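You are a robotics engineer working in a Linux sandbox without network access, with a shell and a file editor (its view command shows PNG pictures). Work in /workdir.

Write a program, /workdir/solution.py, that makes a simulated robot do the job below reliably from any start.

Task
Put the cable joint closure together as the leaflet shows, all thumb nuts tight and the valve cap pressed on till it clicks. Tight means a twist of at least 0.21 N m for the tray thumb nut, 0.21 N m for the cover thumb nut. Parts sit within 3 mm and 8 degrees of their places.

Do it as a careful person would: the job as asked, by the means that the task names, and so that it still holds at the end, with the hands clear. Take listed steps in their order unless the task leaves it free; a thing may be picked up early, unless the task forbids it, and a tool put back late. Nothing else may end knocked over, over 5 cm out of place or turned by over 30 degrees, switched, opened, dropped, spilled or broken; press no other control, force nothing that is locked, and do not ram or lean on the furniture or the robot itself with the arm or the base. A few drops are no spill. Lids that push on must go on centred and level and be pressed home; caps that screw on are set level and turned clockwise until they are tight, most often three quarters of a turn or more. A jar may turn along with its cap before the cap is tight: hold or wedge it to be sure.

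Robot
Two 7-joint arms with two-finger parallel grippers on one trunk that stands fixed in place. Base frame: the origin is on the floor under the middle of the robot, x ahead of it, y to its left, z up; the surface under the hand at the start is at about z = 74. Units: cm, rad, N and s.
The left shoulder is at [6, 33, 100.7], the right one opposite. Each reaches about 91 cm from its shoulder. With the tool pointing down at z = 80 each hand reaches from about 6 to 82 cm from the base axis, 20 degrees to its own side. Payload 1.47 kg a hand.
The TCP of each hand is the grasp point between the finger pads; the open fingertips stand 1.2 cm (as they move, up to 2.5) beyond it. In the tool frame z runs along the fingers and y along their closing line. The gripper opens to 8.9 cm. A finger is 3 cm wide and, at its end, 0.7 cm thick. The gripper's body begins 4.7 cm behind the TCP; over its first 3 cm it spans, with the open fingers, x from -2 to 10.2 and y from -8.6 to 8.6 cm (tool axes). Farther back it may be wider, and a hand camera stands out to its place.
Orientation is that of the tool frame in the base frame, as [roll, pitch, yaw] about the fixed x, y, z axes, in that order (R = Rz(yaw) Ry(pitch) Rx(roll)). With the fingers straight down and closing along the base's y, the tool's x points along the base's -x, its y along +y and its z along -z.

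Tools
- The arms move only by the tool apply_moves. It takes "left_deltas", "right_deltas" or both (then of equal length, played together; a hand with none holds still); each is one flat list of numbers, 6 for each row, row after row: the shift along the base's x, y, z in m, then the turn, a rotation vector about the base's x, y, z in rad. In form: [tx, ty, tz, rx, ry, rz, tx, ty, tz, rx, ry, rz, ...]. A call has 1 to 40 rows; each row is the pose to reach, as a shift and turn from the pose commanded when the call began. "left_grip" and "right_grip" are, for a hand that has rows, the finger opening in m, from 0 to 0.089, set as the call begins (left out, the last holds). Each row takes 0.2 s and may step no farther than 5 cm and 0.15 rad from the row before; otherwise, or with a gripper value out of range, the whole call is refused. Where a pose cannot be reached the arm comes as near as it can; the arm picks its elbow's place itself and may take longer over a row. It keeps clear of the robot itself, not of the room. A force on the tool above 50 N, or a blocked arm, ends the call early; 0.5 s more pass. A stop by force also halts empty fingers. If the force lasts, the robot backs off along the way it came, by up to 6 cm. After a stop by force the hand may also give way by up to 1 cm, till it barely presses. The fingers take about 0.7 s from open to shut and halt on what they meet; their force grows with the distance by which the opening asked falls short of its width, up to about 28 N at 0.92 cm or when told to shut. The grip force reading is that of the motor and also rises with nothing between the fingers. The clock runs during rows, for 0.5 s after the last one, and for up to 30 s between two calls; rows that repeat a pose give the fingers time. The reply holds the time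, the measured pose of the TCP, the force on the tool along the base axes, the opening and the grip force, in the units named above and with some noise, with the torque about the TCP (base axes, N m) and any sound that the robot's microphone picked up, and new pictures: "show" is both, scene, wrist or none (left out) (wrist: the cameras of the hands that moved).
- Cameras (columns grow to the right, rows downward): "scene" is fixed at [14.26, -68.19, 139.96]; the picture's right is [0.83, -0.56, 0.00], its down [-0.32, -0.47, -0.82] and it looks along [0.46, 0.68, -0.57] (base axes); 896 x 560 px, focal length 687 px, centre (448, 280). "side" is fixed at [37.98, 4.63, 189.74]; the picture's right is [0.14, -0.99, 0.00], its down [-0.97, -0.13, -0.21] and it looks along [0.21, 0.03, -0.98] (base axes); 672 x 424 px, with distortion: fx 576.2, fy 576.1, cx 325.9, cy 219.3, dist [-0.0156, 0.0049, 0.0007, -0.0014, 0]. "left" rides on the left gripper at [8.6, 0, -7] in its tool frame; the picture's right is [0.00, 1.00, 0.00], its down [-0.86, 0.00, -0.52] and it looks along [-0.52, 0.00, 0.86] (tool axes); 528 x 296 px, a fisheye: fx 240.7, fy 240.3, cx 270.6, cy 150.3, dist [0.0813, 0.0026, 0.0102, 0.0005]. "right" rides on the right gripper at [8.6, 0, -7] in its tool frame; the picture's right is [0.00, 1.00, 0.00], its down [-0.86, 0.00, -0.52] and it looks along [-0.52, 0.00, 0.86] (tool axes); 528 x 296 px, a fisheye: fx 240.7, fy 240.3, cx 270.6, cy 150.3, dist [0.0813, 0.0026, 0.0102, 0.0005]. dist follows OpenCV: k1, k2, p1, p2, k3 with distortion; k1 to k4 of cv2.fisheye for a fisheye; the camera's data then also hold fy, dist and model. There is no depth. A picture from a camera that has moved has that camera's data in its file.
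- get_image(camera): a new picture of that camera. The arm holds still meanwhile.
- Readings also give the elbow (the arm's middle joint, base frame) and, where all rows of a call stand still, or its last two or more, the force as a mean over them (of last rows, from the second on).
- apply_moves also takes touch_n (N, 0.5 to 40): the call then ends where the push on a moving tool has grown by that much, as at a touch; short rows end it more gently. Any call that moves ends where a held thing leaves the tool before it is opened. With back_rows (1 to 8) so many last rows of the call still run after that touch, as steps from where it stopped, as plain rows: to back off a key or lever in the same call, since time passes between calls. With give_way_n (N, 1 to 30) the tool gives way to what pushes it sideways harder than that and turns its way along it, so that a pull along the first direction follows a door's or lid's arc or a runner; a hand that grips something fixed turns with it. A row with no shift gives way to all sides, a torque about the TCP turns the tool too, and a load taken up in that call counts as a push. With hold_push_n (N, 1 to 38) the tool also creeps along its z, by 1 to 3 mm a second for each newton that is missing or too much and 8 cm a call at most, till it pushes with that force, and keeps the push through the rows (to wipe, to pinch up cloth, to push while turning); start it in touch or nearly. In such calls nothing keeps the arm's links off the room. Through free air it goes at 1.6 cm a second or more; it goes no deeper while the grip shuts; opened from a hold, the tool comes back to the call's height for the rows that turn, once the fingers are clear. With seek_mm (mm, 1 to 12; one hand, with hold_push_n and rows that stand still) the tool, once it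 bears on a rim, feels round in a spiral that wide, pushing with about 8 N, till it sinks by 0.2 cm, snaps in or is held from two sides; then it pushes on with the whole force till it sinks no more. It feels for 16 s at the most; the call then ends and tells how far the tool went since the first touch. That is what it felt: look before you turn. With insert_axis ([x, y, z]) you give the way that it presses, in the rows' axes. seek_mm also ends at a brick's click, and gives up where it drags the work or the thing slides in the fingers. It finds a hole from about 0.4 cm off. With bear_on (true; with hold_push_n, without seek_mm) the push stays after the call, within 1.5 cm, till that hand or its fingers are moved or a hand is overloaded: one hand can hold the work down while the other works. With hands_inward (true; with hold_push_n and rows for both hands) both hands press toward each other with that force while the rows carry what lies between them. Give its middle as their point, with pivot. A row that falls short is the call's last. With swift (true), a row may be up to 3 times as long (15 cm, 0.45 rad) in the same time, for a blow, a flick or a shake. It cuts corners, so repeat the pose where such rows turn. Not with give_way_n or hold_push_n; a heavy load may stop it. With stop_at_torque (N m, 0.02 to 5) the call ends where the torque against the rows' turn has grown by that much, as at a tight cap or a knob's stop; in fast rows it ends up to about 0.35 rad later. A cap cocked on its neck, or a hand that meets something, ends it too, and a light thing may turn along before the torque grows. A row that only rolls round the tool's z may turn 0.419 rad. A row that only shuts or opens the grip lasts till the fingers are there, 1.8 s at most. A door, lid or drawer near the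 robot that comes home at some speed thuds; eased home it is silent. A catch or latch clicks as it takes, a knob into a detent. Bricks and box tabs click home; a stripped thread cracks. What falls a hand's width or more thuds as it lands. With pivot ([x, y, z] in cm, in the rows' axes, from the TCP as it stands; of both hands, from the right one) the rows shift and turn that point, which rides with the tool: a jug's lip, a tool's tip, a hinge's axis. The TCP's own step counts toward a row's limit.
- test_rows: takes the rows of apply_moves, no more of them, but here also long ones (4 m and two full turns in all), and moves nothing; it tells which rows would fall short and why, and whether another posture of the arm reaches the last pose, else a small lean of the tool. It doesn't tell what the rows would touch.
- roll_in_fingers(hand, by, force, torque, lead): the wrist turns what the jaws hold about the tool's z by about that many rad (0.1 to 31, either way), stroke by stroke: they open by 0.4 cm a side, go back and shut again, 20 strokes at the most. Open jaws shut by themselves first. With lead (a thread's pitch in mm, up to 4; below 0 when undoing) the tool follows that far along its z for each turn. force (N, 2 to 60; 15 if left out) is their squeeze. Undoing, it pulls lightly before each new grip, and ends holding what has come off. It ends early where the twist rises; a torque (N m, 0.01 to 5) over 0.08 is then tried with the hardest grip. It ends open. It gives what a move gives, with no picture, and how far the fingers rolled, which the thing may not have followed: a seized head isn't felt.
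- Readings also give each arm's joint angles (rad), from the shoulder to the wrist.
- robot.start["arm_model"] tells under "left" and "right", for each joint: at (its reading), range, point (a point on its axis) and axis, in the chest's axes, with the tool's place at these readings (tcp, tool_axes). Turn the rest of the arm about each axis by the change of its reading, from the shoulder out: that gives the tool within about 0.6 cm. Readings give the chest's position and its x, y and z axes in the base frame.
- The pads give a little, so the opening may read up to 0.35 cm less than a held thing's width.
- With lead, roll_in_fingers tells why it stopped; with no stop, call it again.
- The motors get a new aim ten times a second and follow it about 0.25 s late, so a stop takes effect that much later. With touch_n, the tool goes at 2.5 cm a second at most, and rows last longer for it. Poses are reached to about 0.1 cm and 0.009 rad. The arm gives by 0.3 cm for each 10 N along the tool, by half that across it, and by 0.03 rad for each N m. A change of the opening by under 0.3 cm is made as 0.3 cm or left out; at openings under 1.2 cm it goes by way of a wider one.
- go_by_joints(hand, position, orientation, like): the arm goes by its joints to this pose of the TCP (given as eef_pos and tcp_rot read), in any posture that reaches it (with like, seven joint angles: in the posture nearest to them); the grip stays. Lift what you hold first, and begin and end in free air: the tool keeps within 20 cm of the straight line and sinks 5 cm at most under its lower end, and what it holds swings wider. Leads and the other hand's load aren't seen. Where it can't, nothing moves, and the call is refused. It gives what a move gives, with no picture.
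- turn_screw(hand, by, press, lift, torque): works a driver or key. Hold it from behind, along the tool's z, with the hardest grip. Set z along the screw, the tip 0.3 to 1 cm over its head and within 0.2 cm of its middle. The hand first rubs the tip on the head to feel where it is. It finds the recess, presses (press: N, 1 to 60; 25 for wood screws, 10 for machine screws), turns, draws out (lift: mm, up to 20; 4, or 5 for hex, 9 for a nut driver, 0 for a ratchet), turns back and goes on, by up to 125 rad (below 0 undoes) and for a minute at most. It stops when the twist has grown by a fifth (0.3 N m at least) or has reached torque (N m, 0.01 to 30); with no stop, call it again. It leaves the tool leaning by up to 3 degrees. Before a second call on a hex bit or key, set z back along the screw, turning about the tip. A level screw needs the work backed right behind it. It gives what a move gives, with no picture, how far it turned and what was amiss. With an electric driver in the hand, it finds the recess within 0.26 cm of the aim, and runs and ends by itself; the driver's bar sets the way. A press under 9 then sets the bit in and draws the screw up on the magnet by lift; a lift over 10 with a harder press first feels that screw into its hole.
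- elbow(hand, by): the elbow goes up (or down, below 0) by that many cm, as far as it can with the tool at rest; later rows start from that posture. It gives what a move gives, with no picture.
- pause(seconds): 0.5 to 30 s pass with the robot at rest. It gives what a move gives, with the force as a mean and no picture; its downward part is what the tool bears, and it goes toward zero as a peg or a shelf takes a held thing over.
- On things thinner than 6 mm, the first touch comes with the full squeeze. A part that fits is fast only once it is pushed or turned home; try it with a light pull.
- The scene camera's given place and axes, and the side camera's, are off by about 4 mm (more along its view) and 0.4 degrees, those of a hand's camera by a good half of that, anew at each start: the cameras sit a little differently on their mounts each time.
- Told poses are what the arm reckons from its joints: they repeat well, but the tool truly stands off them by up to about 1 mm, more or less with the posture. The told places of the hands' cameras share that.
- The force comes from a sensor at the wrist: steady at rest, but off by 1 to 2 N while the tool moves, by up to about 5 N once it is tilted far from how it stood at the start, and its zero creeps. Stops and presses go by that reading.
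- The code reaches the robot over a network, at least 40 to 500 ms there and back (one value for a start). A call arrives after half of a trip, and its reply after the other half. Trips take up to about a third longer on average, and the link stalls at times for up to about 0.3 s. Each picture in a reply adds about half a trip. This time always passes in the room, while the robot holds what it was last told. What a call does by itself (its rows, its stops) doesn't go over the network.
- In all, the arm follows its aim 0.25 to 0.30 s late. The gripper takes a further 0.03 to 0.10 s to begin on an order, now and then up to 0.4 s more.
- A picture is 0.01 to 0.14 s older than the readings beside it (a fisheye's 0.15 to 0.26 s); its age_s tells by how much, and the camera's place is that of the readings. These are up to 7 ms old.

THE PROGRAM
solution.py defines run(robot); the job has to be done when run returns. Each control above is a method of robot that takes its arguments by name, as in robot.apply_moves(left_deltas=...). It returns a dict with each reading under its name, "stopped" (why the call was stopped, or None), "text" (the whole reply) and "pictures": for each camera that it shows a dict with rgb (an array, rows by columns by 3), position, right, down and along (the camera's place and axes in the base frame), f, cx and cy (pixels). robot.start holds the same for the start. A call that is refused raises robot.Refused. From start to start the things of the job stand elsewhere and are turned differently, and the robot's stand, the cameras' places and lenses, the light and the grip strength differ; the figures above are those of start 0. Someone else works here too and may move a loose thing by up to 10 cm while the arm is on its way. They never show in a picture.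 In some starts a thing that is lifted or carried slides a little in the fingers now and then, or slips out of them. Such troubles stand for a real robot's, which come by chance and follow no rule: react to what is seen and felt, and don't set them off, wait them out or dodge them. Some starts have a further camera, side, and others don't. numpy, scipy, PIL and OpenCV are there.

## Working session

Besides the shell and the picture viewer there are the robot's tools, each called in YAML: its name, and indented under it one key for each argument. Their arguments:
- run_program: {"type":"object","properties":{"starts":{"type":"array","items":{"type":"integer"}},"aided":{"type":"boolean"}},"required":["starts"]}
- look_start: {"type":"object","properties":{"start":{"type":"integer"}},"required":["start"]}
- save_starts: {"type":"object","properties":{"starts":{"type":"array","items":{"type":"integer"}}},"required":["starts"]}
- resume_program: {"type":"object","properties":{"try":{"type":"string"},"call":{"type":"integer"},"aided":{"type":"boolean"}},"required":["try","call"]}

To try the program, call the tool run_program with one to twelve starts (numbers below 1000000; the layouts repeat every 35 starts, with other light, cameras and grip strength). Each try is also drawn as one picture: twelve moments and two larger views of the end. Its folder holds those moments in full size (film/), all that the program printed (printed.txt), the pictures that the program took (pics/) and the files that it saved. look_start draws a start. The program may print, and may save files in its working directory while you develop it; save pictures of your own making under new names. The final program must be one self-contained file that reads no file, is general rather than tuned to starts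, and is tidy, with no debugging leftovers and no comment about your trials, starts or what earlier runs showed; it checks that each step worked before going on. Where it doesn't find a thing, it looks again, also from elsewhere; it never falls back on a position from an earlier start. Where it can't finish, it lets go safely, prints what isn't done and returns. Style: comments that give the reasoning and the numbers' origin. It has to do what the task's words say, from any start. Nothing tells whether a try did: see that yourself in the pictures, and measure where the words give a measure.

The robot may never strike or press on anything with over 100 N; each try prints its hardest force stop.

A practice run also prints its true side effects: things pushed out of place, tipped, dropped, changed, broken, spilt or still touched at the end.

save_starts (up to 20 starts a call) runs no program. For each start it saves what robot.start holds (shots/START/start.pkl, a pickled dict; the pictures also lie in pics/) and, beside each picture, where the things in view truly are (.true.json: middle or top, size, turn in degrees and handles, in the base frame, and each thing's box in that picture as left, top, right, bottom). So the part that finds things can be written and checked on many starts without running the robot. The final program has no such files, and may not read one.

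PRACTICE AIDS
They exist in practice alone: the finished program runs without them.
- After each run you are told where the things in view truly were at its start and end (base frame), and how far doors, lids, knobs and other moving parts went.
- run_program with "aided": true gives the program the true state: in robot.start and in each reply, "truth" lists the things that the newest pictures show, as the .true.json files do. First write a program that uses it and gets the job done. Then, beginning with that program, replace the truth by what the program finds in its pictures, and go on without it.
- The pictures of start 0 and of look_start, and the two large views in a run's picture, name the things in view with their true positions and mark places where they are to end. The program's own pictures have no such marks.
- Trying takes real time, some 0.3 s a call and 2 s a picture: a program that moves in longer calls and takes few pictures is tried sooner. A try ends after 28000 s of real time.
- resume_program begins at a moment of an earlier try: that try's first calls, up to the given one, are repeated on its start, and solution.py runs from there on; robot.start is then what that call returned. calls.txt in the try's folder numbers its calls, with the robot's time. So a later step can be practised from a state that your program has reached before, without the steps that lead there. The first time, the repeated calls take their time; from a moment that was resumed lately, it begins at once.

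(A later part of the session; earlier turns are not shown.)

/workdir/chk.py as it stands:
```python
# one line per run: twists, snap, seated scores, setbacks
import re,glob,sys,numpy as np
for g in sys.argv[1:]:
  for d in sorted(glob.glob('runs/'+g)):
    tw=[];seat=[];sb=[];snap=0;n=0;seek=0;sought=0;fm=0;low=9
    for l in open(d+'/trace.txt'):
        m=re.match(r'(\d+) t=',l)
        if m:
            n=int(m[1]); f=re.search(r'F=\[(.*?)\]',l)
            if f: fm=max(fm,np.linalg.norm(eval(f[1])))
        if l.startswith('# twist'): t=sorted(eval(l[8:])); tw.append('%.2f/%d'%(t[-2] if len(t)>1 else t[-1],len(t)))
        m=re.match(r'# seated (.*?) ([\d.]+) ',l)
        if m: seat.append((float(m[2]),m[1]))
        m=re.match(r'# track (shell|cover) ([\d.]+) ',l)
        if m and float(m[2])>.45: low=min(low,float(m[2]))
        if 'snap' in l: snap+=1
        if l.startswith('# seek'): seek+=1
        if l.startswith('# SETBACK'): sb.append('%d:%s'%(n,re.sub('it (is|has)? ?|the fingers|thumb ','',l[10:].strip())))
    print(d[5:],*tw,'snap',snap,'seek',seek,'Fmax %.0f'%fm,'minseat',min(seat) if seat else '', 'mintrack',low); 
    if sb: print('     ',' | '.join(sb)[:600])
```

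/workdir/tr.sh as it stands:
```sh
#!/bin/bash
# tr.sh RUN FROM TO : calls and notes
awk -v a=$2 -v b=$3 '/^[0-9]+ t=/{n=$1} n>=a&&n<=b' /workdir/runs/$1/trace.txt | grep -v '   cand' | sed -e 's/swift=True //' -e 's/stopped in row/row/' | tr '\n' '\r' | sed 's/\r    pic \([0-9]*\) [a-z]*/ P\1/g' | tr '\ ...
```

run_program:
  starts: [598,607,609,599,629,600,621,620,625,627,606,603]

```text
start 598: the program ran to its end; ended at 1362 s after 434 calls; force stops 0; side effects: none; picture: runs/039_start598/film.png
truly, at the start (base frame, cm): closure shell middle [56.0, 6.0, 77.7], turned -90.0 degrees; cable seal middle [35.4, 23.5, 75.7], turned 54.0 degrees; blanking seal middle [86.2, -19.8, 75.7], turned -15.0 degrees; blanking seal middle [43.2, 2.1, 75.7], turned -86.0 degrees; cable seal middle [40.8, 17.6, 75.7], turned 126.0 degrees; desiccant cartridge middle [49.9, -11.5, 76.3], turned 123.0 degrees; earth link middle [55.3, -16.8, 76.0], turned 10.0 degrees; splice tray middle [42.8, -23.8, 74.5], turned -5.0 degrees; splice tray middle [71.2, -23.9, 74.5], turned -6.0 degrees; splice tray middle [45.1, -38.4, 74.5], turned 21.0 degrees; splice tray middle [38.5, -8.3, 74.5], turned 122.0 degrees; tray lid middle [70.4, -37.7, 75.2], turned 21.0 degrees; closure cover middle [61.5, 39.5, 76.1], turned 0.0 degrees; tray thumb nut middle [71.5, 20.6, 74.8], turned -136.0 degrees; cover thumb nut middle [39.0, 30.9, 74.8], turned -22.0 degrees; cover thumb nut middle [68.7, 11.5, 74.8], turned 40.0 degrees
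truly, at the end (base frame, cm): closure shell middle [55.9, 6.0, 77.7], turned -90.0 degrees; cable seal middle [58.2, -7.0, 78.1], turned -90.0 degrees; blanking seal middle [53.6, -7.0, 78.1], turned -91.0 degrees; blanking seal middle [58.3, 19.0, 78.1], turned -90.0 degrees; cable seal middle [53.7, 19.0, 78.1], turned 90.0 degrees; desiccant cartridge middle [56.0, 15.8, 77.1], turned 122.0 degrees; splice tray middle [56.0, 6.0, 75.7], turned 90.0 degrees; splice tray middle [56.0, 6.0, 76.7], turned 90.0 degrees; splice tray middle [56.0, 6.0, 77.7], turned 90.0 degrees; splice tray middle [55.9, 6.1, 78.7], turned 89.0 degrees; tray lid middle [56.0, 5.9, 79.4], turned 90.0 degrees; closure cover middle [56.0, 6.0, 81.9], turned -90.0 degrees; tray thumb nut middle [55.9, 6.0, 80.4], turned 164.0 degrees; cover thumb nut middle [49.4, 15.0, 81.3], turned -51.0 degrees; cover thumb nut middle [49.3, -3.0, 81.3], turned 47.0 degrees; cover thumb nut middle [62.6, 15.0, 81.3], turned 13.0 degrees
cable seal: it is not where it was
blanking seal: it slipped out of the fingers
earth link: it slipped out of the fingers
earth link: it slipped out of the fingers

start 607: the program ran to its end; ended at 1262 s after 437 calls; force stops 0; side effects: none; picture: runs/039_start607/film.png
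truly, at the start (base frame, cm): closure shell middle [56.0, -4.0, 77.7], turned -90.0 degrees; cable seal middle [43.2, 20.8, 75.7], turned -168.0 degrees; blanking seal middle [34.2, -5.7, 75.7], turned 167.0 degrees; blanking seal middle [85.7, -32.9, 75.7], turned 159.0 degrees; cable seal middle [63.2, 21.4, 75.7], turned 95.0 degrees; desiccant cartridge middle [79.6, -50.4, 76.3], turned 81.0 degrees; earth link middle [69.5, 2.0, 76.0], turned -107.0 degrees; splice tray middle [54.4, -37.1, 74.5], turned -1.0 degrees; splice tray middle [72.7, -32.2, 74.5], turned -8.0 degrees; splice tray middle [56.0, -53.7, 74.5], turned 9.0 degrees; splice tray middle [46.6, -26.8, 74.5], turned 18.0 degrees; tray lid middle [71.0, -42.0, 75.2], turned 9.0 degrees; closure cover middle [58.4, 35.4, 76.1], turned -3.0 degrees; tray thumb nut middle [70.6, -16.4, 74.8], turned -120.0 degrees; cover thumb nut middle [43.8, 1.3, 74.8], turned -86.0 degrees; cover thumb nut middle [70.4, 10.1, 74.8], turned 36.0 degrees
truly, at the end (base frame, cm): closure shell middle [56.0, -4.1, 77.7], turned -91.0 degrees; cable seal middle [58.2, -17.0, 78.1], turned 89.0 degrees; blanking seal middle [58.4, 8.9, 78.1], turned 89.0 degrees; blanking seal middle [53.6, -17.1, 78.1], turned -91.0 degrees; cable seal middle [53.8, 8.9, 78.1], turned 90.0 degrees; desiccant cartridge middle [56.1, 5.7, 77.1], turned 23.0 degrees; earth link middle [55.9, -13.8, 76.8], turned -91.0 degrees; splice tray middle [56.0, -4.1, 75.7], turned 89.0 degrees; splice tray middle [56.0, -4.0, 76.7], turned 89.0 degrees; splice tray middle [56.0, -4.0, 77.7], turned 89.0 degrees; splice tray middle [56.0, -4.0, 78.7], turned 89.0 degrees; tray lid middle [56.0, -4.1, 79.4], turned 89.0 degrees; closure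 cover middle [56.1, -4.1, 81.9], turned -90.0 degrees; tray thumb nut middle [56.0, -4.1, 80.4], turned -122.0 degrees; cover thumb nut middle [62.7, 4.8, 81.3], turned -176.0 degrees; cover thumb nut middle [62.5, -13.2, 81.3], turned 37.0 degrees
cable seal: it is not where it was
orange tray: it has slid in the fingers
orange tray: it has slid in the fingers
green tray: it is not where it was
tray lid: it slipped out of the fingers

start 609: the program ran to its end; ended at 1059 s after 375 calls; force stops 0; side effects: none; picture: runs/039_start609/film.png
truly, at the start (base frame, cm): closure shell middle [61.0, 1.0, 77.7], turned -90.0 degrees; cable seal middle [76.5, 15.7, 75.7], turned 175.0 degrees; blanking seal middle [74.6, 3.2, 75.7], turned -35.0 degrees; blanking seal middle [87.0, -28.3, 75.7], turned -160.0 degrees; cable seal middle [60.6, 17.7, 75.7], turned 20.0 degrees; desiccant cartridge middle [92.2, -32.9, 76.3], turned 134.0 degrees; earth link middle [44.3, -3.8, 76.0], turned 1.0 degrees; splice tray middle [57.4, -30.2, 74.5], turned -6.0 degrees; splice tray middle [75.2, -28.1, 74.5], turned 17.0 degrees; splice tray middle [56.3, -42.9, 74.5], turned -97.0 degrees; splice tray middle [59.1, -21.3, 74.5], turned -4.0 degrees; tray lid middle [79.3, -38.4, 75.2], turned 5.0 degrees; closure cover middle [60.1, 36.0, 76.1], turned -6.0 degrees; tray thumb nut middle [49.2, 10.5, 74.8], turned 15.0 degrees; cover thumb nut middle [48.0, 17.5, 74.8], turned 15.0 degrees; cover thumb nut middle [46.9, 3.6, 74.8], turned 163.0 degrees
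truly, at the end (base frame, cm): closure shell middle [60.8, 1.0, 77.7], turned -90.0 degrees; cable seal middle [63.0, -12.0, 78.1], turned -90.0 degrees; blanking seal middle [63.2, 14.0, 78.1], turned -90.0 degrees; blanking seal middle [58.4, -12.0, 78.1], turned -92.0 degrees; cable seal middle [58.5, 14.1, 78.1], turned 90.0 degrees; desiccant cartridge middle [60.9, 10.8, 77.1], turned -107.0 degrees; earth link middle [60.8, -8.8, 76.8], turned -91.0 degrees; splice tray middle [60.9, 1.1, 75.7], turned 89.0 degrees; splice tray middle [60.9, 1.1, 76.7], turned 90.0 degrees; splice tray middle [60.9, 1.1, 77.7], turned -91.0 degrees; splice tray middle [60.9, 1.1, 78.7], turned 90.0 degrees; tray lid middle [60.8, 1.0, 79.4], turned 90.0 degrees; closure cover middle [60.9, 1.0, 81.9], turned -90.0 degrees; tray thumb nut middle [60.8, 1.0, 80.4], turned 15.0 degrees; cover thumb nut middle [67.3, -8.0, 81.3], turned -23.0 degrees; cover thumb nut middle [67.5, 10.0, 81.3], turned -48.0 degrees

start 599: the program ran to its end; ended at 1108 s after 401 calls; force stops 0; side effects: none; picture: runs/039_start599/film.png
truly, at the start (base frame, cm): closure shell middle [56.0, 6.0, 77.7], turned -90.0 degrees; cable seal middle [71.9, 12.2, 75.7], turned 153.0 degrees; blanking seal middle [68.3, 5.1, 75.7], turned -11.0 degrees; blanking seal middle [31.7, -2.1, 75.7], turned 156.0 degrees; cable seal middle [42.2, 14.1, 75.7], turned -23.0 degrees; desiccant cartridge middle [63.9, -24.0, 76.3], turned 36.0 degrees; earth link middle [68.1, -12.6, 76.0], turned -35.0 degrees; splice tray middle [53.5, -24.0, 74.5], turned 2.0 degrees; splice tray middle [75.3, -23.6, 74.5], turned 172.0 degrees; splice tray middle [44.7, -36.0, 74.5],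 turned -116.0 degrees; splice tray middle [56.7, -13.7, 74.5], turned -1.0 degrees; tray lid middle [63.2, -36.9, 75.2], turned 4.0 degrees; closure cover middle [61.4, 35.2, 76.1], turned 5.0 degrees; tray thumb nut middle [83.7, 33.3, 74.8], turned -178.0 degrees; cover thumb nut middle [41.5, 0.7, 74.8], turned 141.0 degrees; cover thumb nut middle [73.3, -1.5, 74.8], turned -58.0 degrees
truly, at the end (base frame, cm): closure shell middle [55.9, 6.0, 77.7], turned -90.0 degrees; cable seal middle [58.3, -7.0, 78.1], turned 91.0 degrees; blanking seal middle [53.7, -7.1, 78.1], turned 90.0 degrees; blanking seal middle [58.1, 19.0, 78.1], turned -90.0 degrees; cable seal middle [53.5, 18.9, 78.1], turned 90.0 degrees; desiccant cartridge middle [55.8, 15.9, 77.1], turned 67.0 degrees; earth link middle [56.0, -3.8, 76.8], turned -90.0 degrees; splice tray middle [55.9, 6.1, 75.7], turned 90.0 degrees; splice tray middle [55.9, 6.1, 76.7], turned -90.0 degrees; splice tray middle [55.9, 6.0, 77.7], turned -90.0 degrees; splice tray middle [55.9, 6.0, 78.7], turned 91.0 degrees; tray lid middle [55.9, 6.0, 79.4], turned 91.0 degrees; closure cover middle [56.0, 5.9, 81.9], turned -90.0 degrees; tray thumb nut middle [55.9, 6.0, 80.4], turned 120.0 degrees; cover thumb nut middle [49.3, -3.1, 81.3], turned 169.0 degrees; cover thumb nut middle [62.4, 15.0, 81.3], turned -87.0 degrees
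orange tray: it has slid in the fingers
brown tray: it has slid in the fingers

start 629: the program ran to its end; ended at 984 s after 373 calls; force stops 0; side effects: none; picture: runs/039_start629/film.png
truly, at the start (base frame, cm): closure shell middle [56.0, -9.0, 77.7], turned -90.0 degrees; cable seal middle [73.4, 1.6, 75.7], turned 8.0 degrees; blanking seal middle [42.0, -17.1, 75.7], turned -66.0 degrees; blanking seal middle [83.0, -37.5, 75.7], turned -138.0 degrees; cable seal middle [42.1, -10.1, 75.7], turned -149.0 degrees; desiccant cartridge middle [33.4, -25.4, 76.3], turned -9.0 degrees; earth link middle [71.5, -19.4, 76.0], turned -57.0 degrees; splice tray middle [45.0, -40.1, 74.5], turned -171.0 degrees; splice tray middle [72.5, -31.5, 74.5], turned 87.0 degrees; splice tray middle [57.1, -48.5, 74.5], turned -92.0 degrees; splice tray middle [52.2, -29.0, 74.5], turned -166.0 degrees; tray lid middle [78.3, -48.2, 75.2], turned -34.0 degrees; closure cover middle [43.8, 25.2, 76.1], turned -1.0 degrees; tray thumb nut middle [62.7, 18.9, 74.8], turned 16.0 degrees; cover thumb nut middle [68.2, -8.7, 74.8], turned -126.0 degrees; cover thumb nut middle [38.9, -3.6, 74.8], turned 73.0 degrees
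truly, at the end (base frame, cm): closure shell middle [55.6, -8.9, 77.7], turned -91.0 degrees; cable seal middle [57.7, -22.0, 78.1], turned 89.0 degrees; blanking seal middle [58.2, 4.0, 78.1], turned -90.0 degrees; blanking seal middle [53.1, -21.9, 78.1], turned 88.0 degrees; cable seal middle [53.6, 4.2, 78.1], turned -91.0 degrees; desiccant cartridge middle [55.9, 0.9, 77.1], turned 20.0 degrees; splice tray middle [55.7, -8.9, 75.7], turned -91.0 degrees; splice tray middle [55.7, -8.9, 76.7], turned 89.0 degrees; splice tray middle [55.7, -8.8, 77.7], turned 88.0 degrees; splice tray middle [55.7, -8.9, 78.7], turned -91.0 degrees; tray lid middle [55.7, -8.8, 79.4], turned 89.0 degrees; closure cover middle [55.7, -9.0, 81.9], turned -91.0 degrees; tray thumb nut middle [55.6, -8.9, 80.4], turned -13.0 degrees; cover thumb nut middle [49.2, 0.3, 81.3], turned -71.0 degrees; cover thumb nut middle [62.0, -18.0, 81.3], turned 45.0 degrees; cover thumb nut middle [48.8, -17.7, 81.3], turned -115.0 degrees
brown tray: it has slid in the fingers

start 600: the program ran to its end; ended at 1032 s after 368 calls; force stops 0; side effects: none; picture: runs/039_start600/film.png
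truly, at the start (base frame, cm): closure shell middle [56.8, 14.2, 77.7], turned -91.0 degrees; cable seal middle [67.7, 41.0, 75.7], turned -142.0 degrees; blanking seal middle [38.8, 16.0, 75.7], turned 157.0 degrees; blanking seal middle [69.1, 15.2, 75.7], turned 46.0 degrees; cable seal middle [77.8, 28.4, 75.7], turned -170.0 degrees; desiccant cartridge middle [86.7, -33.5, 76.3], turned 108.0 degrees; earth link middle [67.9, -13.2, 76.0], turned -56.0 degrees; splice tray middle [39.0, 4.5, 74.5], turned -74.0 degrees; splice tray middle [59.5, -38.1, 74.5], turned -165.0 degrees; splice tray middle [54.6, -28.2, 74.5], turned -6.0 degrees; splice tray middle [31.5, -16.4, 74.5], turned -7.0 degrees; tray lid middle [71.8, -26.0, 75.2], turned 10.0 degrees; closure cover middle [42.6, 44.6, 76.1], turned -167.0 degrees; tray thumb nut middle [85.0, 38.5, 74.8], turned 64.0 degrees; cover thumb nut middle [41.7, 22.1, 74.8], turned -114.0 degrees; cover thumb nut middle [31.6, 22.7, 74.8], turned -47.0 degrees
truly, at the end (base frame, cm): closure shell middle [56.6, 14.3, 77.7], turned -91.0 degrees; cable seal middle [54.6, 27.3, 78.1], turned -92.0 degrees; blanking seal middle [59.3, 27.2, 78.1], turned -91.0 degrees; blanking seal middle [54.0, 1.3, 78.1], turned 88.0 degrees; cable seal middle [58.6, 1.2, 78.1], turned 89.0 degrees; desiccant cartridge middle [56.9, 24.0, 77.1], turned 76.0 degrees; earth link middle [56.4, 4.5, 76.8], turned -92.0 degrees; splice tray middle [56.7, 14.2, 75.7], turned -91.0 degrees; splice tray middle [56.7, 14.3, 76.7], turned -92.0 degrees; splice tray middle [56.7, 14.3, 77.7], turned 88.0 degrees; splice tray middle [56.7, 14.2, 78.7], turned -92.0 degrees; tray lid middle [56.7, 14.3, 79.4], turned 89.0 degrees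; closure cover middle [56.7, 14.2, 81.9], turned 88.0 degrees; tray thumb nut middle [56.6, 14.3, 80.4], turned 33.0 degrees; cover thumb nut middle [49.8, 5.4, 81.3], turned -88.0 degrees; cover thumb nut middle [64.0, 22.6, 74.8], turned -161.0 degrees
blue tray: it is not where it was
cover thumb nut: it slipped out of the fingers
cover thumb nut: no hand can get at it
cover thumb nut: no hand can get at it
cover thumb nut: no hand can get at it
Stopped: the cover thumb nut would not go to its place.
Not fitted: cover thumb nut, valve cap.

start 621: the program ran to its end; ended at 433 s after 128 calls; force stops 0; side effects: none; picture: runs/039_start621/film.png
truly, at the start (base frame, cm): closure shell middle [61.0, -4.0, 77.7], turned -90.0 degrees; cable seal middle [79.1, 5.2, 75.7], turned -41.0 degrees; blanking seal middle [70.0, -25.2, 75.7], turned -91.0 degrees; blanking seal middle [64.3, 19.9, 75.7], turned -126.0 degrees; cable seal middle [44.8, -12.9, 75.7], turned 1.0 degrees; desiccant cartridge middle [72.5, -8.0, 76.3], turned -177.0 degrees; earth link middle [38.2, -10.6, 76.0], turned 170.0 degrees; splice tray middle [50.6, -43.0, 74.5], turned 9.0 degrees; splice tray middle [77.0, -29.2, 74.5], turned -95.0 degrees; splice tray middle [68.4, -53.5, 74.5], turned -136.0 degrees; splice tray middle [57.4, -28.6, 74.5], turned -2.0 degrees; tray lid middle [68.2, -40.9, 75.2], turned -1.0 degrees; closure cover middle [73.2, 32.8, 76.1], turned 1.0 degrees; tray thumb nut middle [78.0, 10.6, 74.8], turned 53.0 degrees; cover thumb nut middle [53.8, 17.8, 74.8], turned 30.0 degrees; cover thumb nut middle [73.7, 16.6, 74.8], turned -129.0 degrees
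truly, at the end (base frame, cm): closure shell middle [61.0, -4.0, 77.7], turned -90.0 degrees; cable seal middle [44.1, -11.5, 75.0], turned 60.0 degrees; blanking seal middle [70.0, -25.2, 75.7], turned -91.0 degrees; blanking seal middle [63.3, 9.0, 78.1], turned -90.0 degrees; cable seal middle [58.7, 9.0, 78.1], turned -90.0 degrees; desiccant cartridge middle [72.5, -8.0, 76.3], turned -177.0 degrees; earth link middle [38.2, -10.6, 76.0], turned 170.0 degrees; splice tray middle [50.6, -43.0, 74.5], turned 9.0 degrees; splice tray middle [77.0, -29.2, 74.5], turned -95.0 degrees; splice tray middle [68.4, -53.5, 74.5], turned -136.0 degrees; splice tray middle [57.4, -28.6, 74.5], turned -2.0 degrees; tray lid middle [68.2, -40.9, 75.2], turned -1.0 degrees; closure cover middle [73.2, 32.8, 76.1], turned 1.0 degrees; tray thumb nut middle [78.0, 10.6, 74.8], turned 53.0 degrees; cover thumb nut middle [53.8, 17.8, 74.8], turned 30.0 degrees; cover thumb nut middle [73.7, 16.6, 74.8], turned -129.0 degrees
cable seal: it has slid in the fingers
cable seal: something lies where it was to be stood
cable seal: something lies where it was to be stood
cable seal: something lies where it was to be stood
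cable seal: something lies where it was to be stood
cable seal: something lies where it was to be stood
cable seal: something lies where it was to be stood
cable seal: something lies where it was to be stood
cable seal: something lies where it was to be stood
cable seal: something lies where it was to be stood
cable seal: something lies where it was to be stood
cable seal: something lies where it was to be stood
cable seal: something lies where it was to be stood
cable seal: something lies where it was to be stood
cable seal: something lies where it was to be stood
cable seal: something lies where it was to be stood
cable seal: something lies where it was to be stood
cable seal: something lies where it was to be stood
cable seal: something lies where it was to be stood
cable seal: something lies where it was to be stood
cable seal: something lies where it was to be stood
cable seal: something lies where it was to be stood
Stopped: the cable seal would not go to its place.
Not fitted: cable seal, blanking seal, cartridge, earth link, blue tray, orange tray, green tray, brown tray, tray lid, tray thumb nut, cover, cover thumb nut, cover thumb nut, cover thumb nut, cover thumb nut, valve cap.

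start 620: the program ran to its end; ended at 1258 s after 422 calls; force stops 0; side effects: none; picture: runs/039_start620/film.png
truly, at the start (base frame, cm): closure shell middle [59.5, -1.2, 77.7], turned -85.0 degrees; cable seal middle [59.8, 25.2, 75.7], turned -134.0 degrees; blanking seal middle [71.5, -4.9, 75.7], turned 6.0 degrees; blanking seal middle [40.8, -17.9, 75.7], turned -127.0 degrees; cable seal middle [50.8, 24.0, 75.7], turned 179.0 degrees; desiccant cartridge middle [75.1, -36.8, 76.3], turned 61.0 degrees; earth link middle [88.3, -34.3, 76.0], turned 9.0 degrees; splice tray middle [50.5, -29.2, 74.5], turned 8.0 degrees; splice tray middle [70.9, -26.4, 74.5], turned 3.0 degrees; splice tray middle [35.6, -37.3, 74.5], turned -80.0 degrees; splice tray middle [53.5, -20.5, 74.5], turned 1.0 degrees; tray lid middle [60.1, -44.1, 75.2], turned 5.0 degrees; closure cover middle [58.9, 38.3, 76.1], turned -3.0 degrees; tray thumb nut middle [62.9, 16.9, 74.8], turned -167.0 degrees; cover thumb nut middle [38.6, 8.7, 74.8], turned -4.0 degrees; cover thumb nut middle [68.8, 16.7, 74.8], turned 79.0 degrees
truly, at the end (base frame, cm): closure shell middle [59.4, -1.2, 77.7], turned -84.0 degrees; cable seal middle [55.8, 11.4, 78.1], turned -84.0 degrees; blanking seal middle [58.4, -14.4, 78.1], turned 96.0 degrees; blanking seal middle [60.4, 11.9, 78.1], turned -84.0 degrees; cable seal middle [63.0, -14.0, 78.1], turned 96.0 degrees; desiccant cartridge middle [58.4, 8.6, 77.1], turned 126.0 degrees; earth link middle [60.4, -10.9, 76.8], turned 96.0 degrees; splice tray middle [59.4, -1.2, 75.7], turned 96.0 degrees; splice tray middle [59.4, -1.1, 76.7], turned 96.0 degrees; splice tray middle [59.4, -1.1, 77.7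], turned 96.0 degrees; splice tray middle [59.4, -1.1, 78.7], turned 96.0 degrees; tray lid middle [59.4, -1.3, 79.4], turned 96.0 degrees; closure cover middle [59.5, -1.3, 81.9], turned -84.0 degrees; tray thumb nut middle [59.4, -1.2, 80.4], turned 132.0 degrees; cover thumb nut middle [66.8, -9.5, 81.3], turned -52.0 degrees; cover thumb nut middle [53.7, -10.8, 81.3], turned 25.0 degrees
blanking seal: it is not where it was
cover: it slipped out of the fingers
cover thumb nut: it is not where it was

start 625: the program ran to its end; ended at 1281 s after 490 calls; force stops 0; side effects: none; picture: runs/039_start625/film.png
truly, at the start (base frame, cm): closure shell middle [56.0, 1.0, 77.7], turned -90.0 degrees; cable seal middle [44.3, 3.5, 75.7], turned 60.0 degrees; blanking seal middle [59.3, -20.3, 75.7], turned 18.0 degrees; blanking seal middle [68.0, 22.6, 75.7], turned 81.0 degrees; cable seal middle [73.4, -0.4, 75.7], turned -65.0 degrees; desiccant cartridge middle [74.1, -17.5, 76.3], turned 61.0 degrees; earth link middle [68.5, -8.1, 76.0], turned -44.0 degrees; splice tray middle [46.1, -23.4, 74.5], turned -8.0 degrees; splice tray middle [77.1, -27.1, 74.5], turned -25.0 degrees; splice tray middle [44.2, -44.1, 74.5], turned 14.0 degrees; splice tray middle [36.5, -9.4, 74.5], turned 161.0 degrees; tray lid middle [69.2, -39.4, 75.2], turned -11.0 degrees; closure cover middle [73.5, 35.0, 76.1], turned 6.0 degrees; tray thumb nut middle [68.5, 16.5, 74.8], turned -153.0 degrees; cover thumb nut middle [74.0, 9.7, 74.8], turned -74.0 degrees; cover thumb nut middle [49.1, 21.4, 74.8], turned 63.0 degrees
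truly, at the end (base frame, cm): closure shell middle [55.8, 1.0, 77.7], turned -90.0 degrees; cable seal middle [53.5, 14.1, 78.1], turned -90.0 degrees; blanking seal middle [53.5, -12.0, 78.1], turned 89.0 degrees; blanking seal middle [58.2, 14.0, 78.1], turned 90.0 degrees; cable seal middle [58.1, -12.0, 78.1], turned -89.0 degrees; desiccant cartridge middle [55.9, 10.8, 77.1], turned 91.0 degrees; earth link middle [55.9, -8.8, 76.8], turned -90.0 degrees; splice tray middle [55.9, 1.1, 75.7], turned 90.0 degrees; splice tray middle [55.9, 1.1, 76.7], turned 90.0 degrees; splice tray middle [55.8, 1.1, 78.7], turned -90.0 degrees; tray lid middle [55.9, 1.0, 79.4], turned 90.0 degrees; closure cover middle [55.9, 1.0, 81.9], turned -90.0 degrees; tray thumb nut middle [55.8, 1.0, 80.4], turned 175.0 degrees; cover thumb nut middle [62.4, 10.0, 81.3], turned -65.0 degrees; cover thumb nut middle [49.2, 10.0, 81.3], turned 34.0 degrees; cover thumb nut middle [49.2, -8.0, 81.3], turned -136.0 degrees
cable seal: it is not where it was
green tray: it slipped out of the fingers
green tray: it does not seem to be home
brown tray: it is not where it was

start 627: the program ran to its end; ended at 1108 s after 373 calls; force stops 0; side effects: none; picture: runs/039_start627/film.png
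truly, at the start (base frame, cm): closure shell middle [56.0, 1.0, 77.7], turned -90.0 degrees; cable seal middle [70.3, 2.1, 75.7], turned 84.0 degrees; blanking seal middle [44.8, -0.4, 75.7], turned 32.0 degrees; blanking seal middle [70.2, -2.6, 75.7], turned 130.0 degrees; cable seal middle [74.3, 9.7, 75.7], turned -179.0 degrees; desiccant cartridge middle [70.2, -11.4, 76.3], turned -26.0 degrees; earth link middle [70.7, -22.9, 76.0], turned 23.0 degrees; splice tray middle [35.5, -25.4, 74.5], turned 31.0 degrees; splice tray middle [57.0, -29.5, 74.5], turned 172.0 degrees; splice tray middle [50.3, -40.0, 74.5], turned 177.0 degrees; splice tray middle [52.6, -21.1, 74.5], turned -3.0 degrees; tray lid middle [79.4, -36.7, 75.2], turned 7.0 degrees; closure cover middle [68.4, 33.3, 76.1], turned 5.0 degrees; tray thumb nut middle [48.4, 17.9, 74.8], turned -76.0 degrees; cover thumb nut middle [57.7, 19.0, 74.8], turned -102.0 degrees; cover thumb nut middle [41.5, 24.5, 74.8], turned 150.0 degrees
truly, at the end (base frame, cm): closure shell middle [55.9, 1.1, 77.7], turned -90.0 degrees; cable seal middle [53.6, 14.0, 78.1], turned 90.0 degrees; blanking seal middle [53.6, -11.9, 78.1], turned 90.0 degrees; blanking seal middle [58.3, 14.0, 78.1], turned 90.0 degrees; cable seal middle [58.2, -12.0, 78.1], turned -90.0 degrees; desiccant cartridge middle [56.0, 10.9, 77.1], turned 3.0 degrees; earth link middle [56.0, -8.7, 76.8], turned 90.0 degrees; splice tray middle [56.0, 1.1, 75.7], turned 90.0 degrees; splice tray middle [56.0, 1.0, 76.7], turned -90.0 degrees; splice tray middle [56.0, 1.1, 77.7], turned -90.0 degrees; splice tray middle [56.0, 1.1, 78.7], turned 90.0 degrees; tray lid middle [56.0, 1.1, 79.4], turned 90.0 degrees; closure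 cover middle [56.0, 1.0, 81.9], turned -90.0 degrees; tray thumb nut middle [55.9, 1.1, 80.4], turned -14.0 degrees; cover thumb nut middle [49.3, -7.9, 81.3], turned 168.0 degrees; cover thumb nut middle [49.3, 10.1, 81.3], turned 105.0 degrees
blanking seal: it is not where it was

start 606: the program ran to its end; ended at 1008 s after 367 calls; force stops 0; side effects: none; picture: runs/039_start606/film.png
truly, at the start (base frame, cm): closure shell middle [61.0, -9.0, 77.7], turned -90.0 degrees; cable seal middle [69.6, 17.3, 75.7], turned -166.0 degrees; blanking seal middle [47.8, -23.5, 75.7], turned 57.0 degrees; blanking seal middle [74.5, -16.3, 75.7], turned 168.0 degrees; cable seal middle [64.5, 9.0, 75.7], turned 91.0 degrees; desiccant cartridge middle [75.3, -7.3, 76.3], turned -94.0 degrees; earth link middle [65.1, -59.9, 76.0], turned 125.0 degrees; splice tray middle [58.5, -39.0, 74.5], turned 2.0 degrees; splice tray middle [74.3, -39.3, 74.5], turned -3.0 degrees; splice tray middle [47.3, -53.5, 74.5], turned 65.0 degrees; splice tray middle [63.9, -29.2, 74.5], turned -160.0 degrees; tray lid middle [75.6, -48.0, 75.2], turned 1.0 degrees; closure cover middle [47.8, 24.4, 76.1], turned 161.0 degrees; tray thumb nut middle [70.9, 11.8, 74.8], turned -86.0 degrees; cover thumb nut middle [47.0, -0.9, 74.8], turned -108.0 degrees; cover thumb nut middle [84.5, 18.8, 74.8], turned 3.0 degrees
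truly, at the end (base frame, cm): closure shell middle [60.9, -9.0, 77.7], turned -90.0 degrees; cable seal middle [58.7, 3.9, 78.1], turned -90.0 degrees; blanking seal middle [63.2, 4.0, 78.1], turned 90.0 degrees; blanking seal middle [58.5, -22.1, 78.1], turned 90.0 degrees; cable seal middle [63.2, -22.1, 78.1], turned 90.0 degrees; desiccant cartridge middle [61.0, 0.8, 77.1], turned 175.0 degrees; earth link middle [60.9, -18.9, 76.8], turned 90.0 degrees; splice tray middle [60.9, -9.0, 75.7], turned 90.0 degrees; splice tray middle [61.0, -9.0, 76.7], turned 90.0 degrees; splice tray middle [61.0, -9.0, 77.7], turned 90.0 degrees; splice tray middle [60.9, -9.0, 78.7], turned -90.0 degrees; tray lid middle [60.9, -9.1, 79.4], turned 90.0 degrees; closure cover middle [60.9, -9.1, 81.9], turned 90.0 degrees; tray thumb nut middle [60.9, -9.0, 80.4], turned -115.0 degrees; cover thumb nut middle [54.3, 0.0, 81.3], turned -76.0 degrees; cover thumb nut middle [67.5, 0.0, 81.3], turned -88.0 degrees

start 603: the program ran to its end; ended at 1061 s after 398 calls; force stops 0; side effects: none; picture: runs/039_start603/film.png
truly, at the start (base frame, cm): closure shell middle [57.1, 11.9, 77.7], turned -90.0 degrees; cable seal middle [43.1, 16.3, 75.7], turned 72.0 degrees; blanking seal middle [66.1, -8.6, 75.7], turned 153.0 degrees; blanking seal middle [38.3, -6.2, 75.7], turned -88.0 degrees; cable seal middle [65.7, 46.3, 75.7], turned 104.0 degrees; desiccant cartridge middle [72.7, 7.1, 76.3], turned 13.0 degrees; earth link middle [54.8, -38.7, 76.0], turned -19.0 degrees; splice tray middle [55.6, -19.3, 74.5], turned -9.0 degrees; splice tray middle [82.4, -18.1, 74.5], turned 17.0 degrees; splice tray middle [50.9, -30.2, 74.5],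 turned -11.0 degrees; splice tray middle [54.1, -8.2, 74.5], turned -7.0 degrees; tray lid middle [73.3, -31.3, 75.2], turned 0.0 degrees; closure cover middle [45.1, 45.2, 76.1], turned -6.0 degrees; tray thumb nut middle [61.2, 32.3, 74.8], turned 98.0 degrees; cover thumb nut middle [86.4, 40.3, 74.8], turned 135.0 degrees; cover thumb nut middle [42.9, 22.1, 74.8], turned 75.0 degrees
truly, at the end (base frame, cm): closure shell middle [57.1, 11.9, 77.7], turned -91.0 degrees; cable seal middle [55.0, 24.9, 78.1], turned 89.0 degrees; blanking seal middle [54.7, -1.0, 78.1], turned 89.0 degrees; blanking seal middle [59.5, 24.9, 78.1], turned -91.0 degrees; cable seal middle [59.3, -1.1, 78.1], turned 89.0 degrees; desiccant cartridge middle [57.3, 21.7, 77.1], turned -18.0 degrees; earth link middle [57.0, 2.0, 76.8], turned -91.0 degrees; splice tray middle [57.1, 12.0, 75.7], turned 89.0 degrees; splice tray middle [57.0, 12.0, 76.7], turned 89.0 degrees; splice tray middle [57.2, 12.0, 77.7], turned 89.0 degrees; splice tray middle [57.2, 11.9, 78.7], turned -91.0 degrees; tray lid middle [57.2, 12.0, 79.4], turned 89.0 degrees; closure cover middle [57.2, 11.9, 81.9], turned -91.0 degrees; tray thumb nut middle [57.1, 11.9, 80.4], turned 67.0 degrees; cover thumb nut middle [63.8, 20.8, 81.3], turned 106.0 degrees; cover thumb nut middle [50.6, 21.0, 81.3], turned 42.0 degrees
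blanking seal: it is not where it was
```

```bash
cd /workdir && python3 chk.py '039*' | cut -c1-220; cat ev.sh; grep -n "" runs/039_start621/trace.txt | grep -n "slid" | head -2; awk '/PLAN cable seal/{c++} c>=2' runs/039_start621/trace.txt | grep -v "   cand" | head -60 | cut -c1-250
```

```text
039_start598 0.34/14 0.34/5 0.29/7 0.28/9 0.28/9 snap 1 seek 0 Fmax 29 minseat (0.504, 'cable seal') mintrack 0.637
      44:cable seal not where was | 85:blanking seal slipped out of  | 139:earth link slipped out of  | 150:earth link slipped out of 
039_start599 0.31/13 0.34/8 0.29/11 0.29/13 0.29/5 snap 1 seek 0 Fmax 30 minseat (0.56, 'cable seal') mintrack 0.64
      104:orange tray slid in  | 145:brown tray slid in 
039_start600 0.28/11 0.28/6 0.33/9 0.32/8 snap 0 seek 0 Fmax 28 minseat (0.561, 'cable seal') mintrack 0.657
      103:blue tray not where was | 347:cover nut slipped out of  | 360:cover nut no hand can get at it | 364:cover nut no hand can get at it | 367:cover nut no hand can get at it
039_start603 0.31/29 0.29/11 0.32/13 0.31/8 0.28/9 snap 1 seek 0 Fmax 28 minseat (0.582, 'cable seal') mintrack 0.616
      21:blanking seal not where was
039_start606 0.29/14 0.30/9 0.30/12 0.36/11 0.28/8 snap 1 seek 0 Fmax 29 minseat (0.629, 'cable seal') mintrack 0.65
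039_start607 0.29/19 0.28/12 0.33/13 0.30/8 0.28/9 snap 1 seek 0 Fmax 29 minseat (0.505, 'cable seal') mintrack 0.636
      37:cable seal not where was | 125:orange tray slid in  | 135:orange tray slid in  | 152:green tray not where was | 193:tray lid slipped out of 
039_start609 0.30/12 0.29/8 0.30/9 0.35/12 0.28/7 snap 1 seek 0 Fmax 30 minseat (0.651, 'earth link') mintrack 0.705
039_start620 0.31/14 0.30/10 0.28/9 0.29/14 0.29/6 snap 1 seek 1 Fmax 31 minseat (0.582, 'cable seal') mintrack 0.68
      59:blanking seal not where was | 235:cover slipped out of  | 252:cover nut not where was
039_start621 snap 0 seek 0 Fmax 30 minseat (0.596, 'cable seal') mintrack 0.741
      37:cable seal slid in  | 60:cable seal something lies where was to be stood | 63:cable seal something lies where was to be stood | 66:cable seal something lies where was to be stood | 69:cable seal something lies w
039_start625 0.24/30 0.27/30 0.28/11 0.30/19 0.29/10 0.28/13 snap 1 seek 0 Fmax 29 minseat (0.64, 'cartridge') mintrack 0.697
      55:cable seal not where was | 148:green tray slipped out of  | 172:green tray does not seem to be home | 181:brown tray not where was
039_start627 0.28/12 0.35/7 0.31/7 0.35/7 0.34/8 snap 1 seek 0 Fmax 30 minseat (0.619, 'cartridge') mintrack 0.687
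      59:blanking seal not where was
039_start629 0.30/10 0.29/6 0.29/9 0.34/7 0.41/9 snap 1 seek 0 Fmax 31 minseat (0.655, 'cable seal') mintrack 0.704
      139:brown tray slid in 
#!/bin/sh
# compact event view: ev.sh RUN FROM TO
./tr.sh $1 $2 $3 400 | grep -v 'cand\|pic \|^# track\|^# close\|^# load 0' | grep -E '^#|!!|push|grip=0.0 ' | sed 's/ q=\[[^]]*\]//; s/ Tz=[-0-9.]*//; s/ t=[0-9.]*//; s/[a-z]*=[0-9]*x\[[^]]*\] -> //; s/ hand out of reach, approached as far as the arm can//; s/ 0.000//; s/(left hand)//; s/(right hand)//; s/cover thumb //' | cut -c1-${4:-170}
178:178:# SETBACK cable seal it has slid in the fingers
# PLAN cable seal 0.000 left True 0.700 <45.00,8.50,74.00 y-29.9 t0.2> <44.99,8.49,78.00 y60.1 t179.8> <58.63,9.00,80.41 y0.1 t179.8> 2.000 <58.64,9.00,76.41 y-89.9 t0.2>
42 t=153.7 swift=True right=12x[-0.92,-58.41,12.57,0.0,-0.0,-1.05] -> p=[43.99,-50.05,97.99] F=[0.0,0.0,-0.2] Tz=-0.02 w=2.64 g=0.1 q=[0.8,-0.5,-1.1,2.2,-0.4,1.2,-0.1]
43 t=157.1 swift=True left_grip=0.034 left=12x[1.0,-41.54,-9.99,0.0,-0.0,1.05] -> p=[45.0,8.45,87.97] F=[0.0,0.2,-0.2] Tz=0.0 w=3.36 g=0.0 q=[0.3,0.1,0.3,2.2,-0.0,0.8,1.6]
    pic 27 left
# track cable seal 0.696 <44.89,8.40,74.00 y-29.6 t0.2> [-0.108,-0.096,0.0]
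44 t=161.3 touch_n=6 left=5x[-0.1,-0.07,-6.79,0.0,-0.0,0.01] -> p=[44.94,8.43,81.15] F=[-0.2,0.3,0.1] Tz=0.01 w=3.36 g=0.0 q=[0.3,0.2,0.3,2.3,-0.1,0.7,1.7]
    pic 28 left
# track cable seal 0.726 <44.93,8.43,74.00 y-29.9 t0.2> [0.039,0.024,0.0]
# track cable seal 0.732 <44.92,8.42,74.02 y-29.5 t0.2> [-0.016,-0.01,0.017]
45 t=163.8 touch_n=4 left=7x[0.01,0.01,-3.17,0.0,0.0,0.0] -> p=[44.87,8.45,78.04] F=[-0.2,0.6,-0.1] Tz=0.01 w=3.36 g=0.0 q=[0.3,0.3,0.2,2.3,-0.1,0.6,1.7]
46 t=165.0 left_grip=0.0 left=1x[0.0,0.0,0.0,-0.0,0.0,0.0] -> p=[44.87,8.45,78.05] F=[0.0,0.4,0.3] Tz=0.0 w=2.03 g=28.5 q=[0.3,0.3,0.2,2.3,-0.1,0.6,1.7]
# gripped 0.030 [-0.041,0.038,0.03]
47 t=166.5 left=3x[0.0,0.0,4.0,-0.0,0.0,-0.0] -> p=[44.86,8.4,82.01] F=[0.0,0.4,-0.3] Tz=0.01 w=2.03 g=27.8 q=[0.3,0.2,0.3,2.3,-0.1,0.7,1.7]
# load 0.400
48 t=169.2 swift=True left=9x[13.76,0.58,6.97,0.0,-0.0,-1.05] -> p=[58.69,9.07,89.0] F=[-0.3,0.8,0.0] Tz=0.0 w=2.03 g=28.0 q=[0.2,0.4,0.3,1.7,-0.1,1.0,0.5]
    pic 29 left
# inhand cable seal 0.067 [0.158,0.014,-0.064] 0.008 0.558 0.605 0.637
# track shell 0.792 <61.02,-3.99,74.03 y-89.9 t0.2> [-0.013,0.004,0.012]
49 t=170.9 left=3x[-0.07,-0.01,-4.37,0.0,-0.0,-0.0] -> p=[58.58,8.97,84.61] F=[0.2,0.5,0.1] Tz=0.01 w=2.03 g=28.0 q=[0.2,0.5,0.3,1.7,-0.2,0.9,0.5]
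50 t=173.9 touch_n=4.0 left=10x[0.0,0.01,-4.49,0.0,-0.0,0.0] -> p=[58.65,9.06,80.45] F=[1.2,0.5,0.9] Tz=0.01 w=2.03 g=27.9 q=[0.2,0.6,0.3,1.8,-0.2,0.8,0.5] !! stopped in row 10 (left hand): touch
# touch cable seal [0.06,0.045,0.015]
51 t=176.4 hold_push_n=26.0 left=8x[0.0,0.0,0.0,0.0,0.0,0.0] -> p=[58.75,8.96,80.39] F=[-8.4,5.8,24.9] Tz=0.06 w=2.03 g=27.9 q=[0.2,0.6,0.3,1.8,-0.2,0.8,0.6]
# pressed cable seal [0.181,-0.056,-0.044] [-8.4,5.8,24.9]
52 t=178.5 left_grip=0.026 left=1x[0.0,0.0,0.0,0.0,0.0,0.0] -> p=[58.71,8.97,80.4] F=[-0.2,0.4,0.2] Tz=0.01 w=2.64 g=0.1 q=[0.2,0.6,0.3,1.8,-0.2,0.8,0.6]
53 t=180.3 left=5x[-0.06,0.01,7.0,0.0,0.0,-0.0] -> p=[58.53,8.98,85.92] F=[-0.2,0.5,-0.2] Tz=0.0 w=2.64 g=0.0 q=[0.2,0.5,0.3,1.7,-0.2,0.9,0.5]
    pic 30 left
# track shell 0.810 <61.03,-3.98,74.03 y-89.9 t0.3> [0.013,0.01,-0.006]
# seated cable seal 0.596 [0.054,0.01,-0.082] [0.002,0.003,-0.007]
# PLAN cable seal 0.000 left False 0.700 <79.05,5.17,74.00 y-42.5 t0.0> <78.79,5.41,78.00 y-42.5 t150.0> <45.00,7.35,78.00 y-90.0 t150.0> 3.150 <45.00,7.00,74.00 y-90.0 t0.0>
54 t=185.6 swift=True left_grip=0.0455 left=9x[16.58,-0.19,0.74,-0.19,-0.5,-0.72] -> p=[75.14,8.82,86.64] F=[-0.1,0.5,0.0] Tz=-0.02 w=4.52 g=0.1 q=[-0.1,0.8,0.5,1.5,-0.1,0.5,-0.4]
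    pic 31 left
# track cable seal 0.704 <79.13,5.23,74.00 y-41.3 t0.0> [0.085,0.057,0.0]
55 t=189.7 touch_n=6 left=5x[2.55,-2.28,-5.88,0.0,-0.0,0.02] -> p=[77.61,6.51,80.69] F=[0.1,0.2,0.0] Tz=-0.01 w=4.52 g=0.1 q=[0.0,1.0,0.4,1.3,-0.2,0.4,-0.4]
    pic 32 left
# track cable seal 0.602 <79.12,5.19,74.00 y-39.1 t0.0> [-0.016,-0.038,0.0]
# track cable seal 0.696 <79.12,5.21,74.00 y-40.5 t0.0> [0.008,0.02,0.004]
56 t=192.2 touch_n=4 left=7x[1.21,-1.07,-2.74,0.0,-0.0,0.02] -> p=[78.87,5.44,78.03] F=[-0.1,0.5,0.1] Tz=-0.03 w=4.52 g=0.1 q=[0.1,1.1,0.4,1.2,-0.2,0.4,-0.4]
57 t=194.0 left_grip=0.0 left=1x[0.0,0.0,0.0,0.0,0.0,-0.0] -> p=[78.88,5.46,78.06] F=[0.2,0.3,0.1] Tz=-0.01 w=3.19 g=27.7 q=[0.1,1.1,0.4,1.2,-0.2,0.4,-0.4]
# gripped 0.040 [0.022,0.02,0.057]
58 t=195.5 left=3x[0.0,0.0,4.0,0.0,0.0,-0.0] -> p=[78.84,5.46,82.03] F=[0.1,0.1,-0.1] Tz=-0.01 w=3.19 g=8.5 q=[0.1,1.0,0.4,1.2,-0.2,0.5,-0.4]
# load 0.100
59 t=198.6 swift=True left=11x[-33.86,1.89,6.97,-0.0,0.0,-0.86] -> p=[45.03,7.41,88.97] F=[0.0,0.3,-0.3] Tz=0.01 w=3.19 g=27.0 q=[-1.2,0.3,1.6,2.4,0.3,0.6,-1.4]
    pic 33 left
# inhand cable seal 0.387 [0.014,-0.004,0.12] -0.050 0.176 0.356 0.353
60 t=204.2 touch_n=4.0 left=26x[-0.01,0.26,-11.36,-0.05,-0.0,0.0] -> p=[44.98,7.53,79.61] F=[-0.2,0.1,1.1] Tz=0.04 w=3.19 g=27.3 q=[-0.7,0.5,1.1,2.5,0.2,0.3,-1.5] !! stopped in row 23 (left hand): touch
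# SETBACK cable seal something lies where it was to be stood
61 t=205.7 left=3x[0.0,0.0,4.0,0.0,-0.0,0.0] -> p=[45.02,7.63,83.59] F=[0.1,0.7,-0.3] Tz=0.0 w=3.19 g=27.6 q=[-0.9,0.4,1.3,2.5,0.3,0.4,-1.5]
# load 0.300
62 t=208.0 swift=True left=7x[-5.68,-4.52,5.4,-0.01,-0.0,-0.52] -> p=[39.3,3.05,88.94] F=[0.2,0.8,-0.5] Tz=0.03 w=3.19 g=27.4 q=[-0.9,0.5,1.5,2.3,0.1,0.8,-1.6]
    pic 34 left
# inhand cable seal -0.003 [-0.321,-0.008,-0.172] -0.112 0.348 0.347 0.392
63 t=213.6 touch_n=4.0 left=26x[0.0,-0.0,-11.35,0.0,0.0,-0.0] -> p=[39.39,3.05,79.57] F=[-0.3,0.8,0.8] Tz=0.05 w=3.19 g=28.1 q=[-0.6,0.6,1.1,2.4,0.0,0.5,-1.7] !! stopped in row 24 (left hand): touch
# SETBACK cable seal something lies where it was to be stood
64 t=215.2 left=3x[0.0,0.0,4.0,0.0,-0.0,0.0] -> p=[39.31,3.1,83.54] F=[0.0,0.8,-0.7] Tz=0.05 w=3.19 g=27.2 q=[-0.8,0.6,1.3,2.4,0.1,0.6,-1.7]
# load 0.700
65 t=217.2 swift=True left=6x[-7.56,-1.53,5.44,0.0,0.0,-0.0] -> p=[31.75,1.57,89.01] F=[0.0,0.6,-0.2] Tz=0.03 w=3.19 g=27.3 q=[-1.2,0.5,1.9,2.5,0.2,0.7,-1.5]
    pic 35 left
# inhand cable seal 0.002 [-0.343,-0.009,-0.276] -0.142 0.351 0.349 0.384
66 t=222.9 touch_n=4.0 left=26x[0.02,-0.01,-11.38,0.0,0.0,-0.0] -> p=[31.73,1.51,79.56] F=[-0.1,1.2,1.2] Tz=0.05 w=3.19 g=27.4 q=[-0.7,0.5,1.3,2.6,0.2,0.4,-1.7] !! stopped in row 24 (left hand): touch
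# SETBACK cable seal something lies where it was to be stood
```

```bash
cd /workdir && cat show.py | head -20; python3 show.py '039*621:59' '039*621:62' '039*600:360' '039*600:364' ; ./ev.sh '039*621' 33 42 200; echo; ./ev.sh '039*600' 340 368 200
```

```text
# show.py RUN:CALL ... : the first picture at or after that call, with the step's part drawn in
exec(open('/workdir/dev/lib.py').read())
ims=[]
for a in sys.argv[1:]:
    r,c=a.split(':')
    with open(glob.glob(f'/workdir/runs/{r}')[0]+'/log.pks','rb') as f:
        while (e:=pickle.load(f))['call']<int(c): pass
    v=viewof(e); S=thingsof(e); k=KINDS[e.get('kind','tray thumb nut')]; t=min([t for t in S if t.kind is k and t.seat is None],key=lambda t:gap(t.pose,v.tool))
    P=v.tool@inverse(e['grasp']) if e.get('holding') else t.pose
    im=overlay(v,[(k.shape,P)],1,solids(S,t)); cv2.putText(im,a[-8:],(4,14),0,.5,(0,0,255)); ims.append(im)
ims+=[ims[0]*0]*(len(ims)%2)
cv2.imwrite('/tmp/o.png',np.vstack([np.hstack(ims[i:i+2]) for i in range(0,len(ims),2)]))
35 right_grip=0.0 p=[44.89,-12.95,77.95] F=[-0.2,-0.1,0.1] w=2.03 g=28.1
# gripped 0.030 [0.002,0.007,-0.088]
# inhand cable seal 0.414 [0.182,0.031,0.39] 0.008 0.351 0.435 0.664
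# SETBACK cable seal it has slid in the fingers
# inhand cable seal 0.009 [-0.11,0.002,0.079] -0.018 0.662 0.667 0.675
39 touch_n=4.0 p=[44.91,8.37,78.42] F=[0.0,-0.2,0.3] w=2.03 g=27.7 !! row 25 : touch
# PLAN cable seal left True 0.700 <45.00,8.50,74.00 y-29.9 t0.2> <44.99,8.49,78.00 y60.1 t179.8> <58.63,9.00,80.41 y0.1 t179.8> 2.000 <58.64,9.00,76.41 y-89.9 t0.2>

340 left_grip=0.0 p=[40.47,13.16,76.98] F=[1.0,0.1,0.5] w=2.73 g=24.8
# gripped 0.030 [-0.041,0.031,0.009]
# inhand nut -0.079 [0.034,-0.006,-0.067] 0.054 0.475 0.589 0.646
# stud [-0.125,0.063,0.0] 0.612
344 touch_n=4.0 p=[63.41,23.19,84.02] F=[2.7,0.5,-5.4] w=2.73 g=25.2 !! row 4 : touch
# touch nut [-0.058,0.078,0.643]
345 hold_push_n=4 p=[63.57,23.02,84.42] F=[0.9,-0.5,4.1] w=2.73 g=24.8
# SETBACK nut it slipped out of the fingers
349 elbow hand=left by=30 -> p=[63.47,23.16,84.02] F=[0.7,0.3,0.1] w=3.12 g=0.0 !! left: row 1
359 elbow hand=left by=30 -> p=[63.93,22.87,83.13] F=[1.1,0.3,0.6] w=8.88 g=0.0 !! left: row 1
# found again nut <64.28,22.69,74.48 y-5.2 t7.9>
# SETBACK nut no hand can get at it
361 elbow hand=left by=30 -> p=[63.89,22.79,86.22] F=[0.9,0.2,0.6] w=8.88 g=0.0 !! left: row 1
# found again nut <64.36,22.67,74.54 y-8.4 t8.2>
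# SETBACK nut no hand can get at it
# found again nut <64.38,22.63,74.57 y-18.4 t8.0>
# SETBACK nut no hand can get at it
# END 1031.800 1450.863
```

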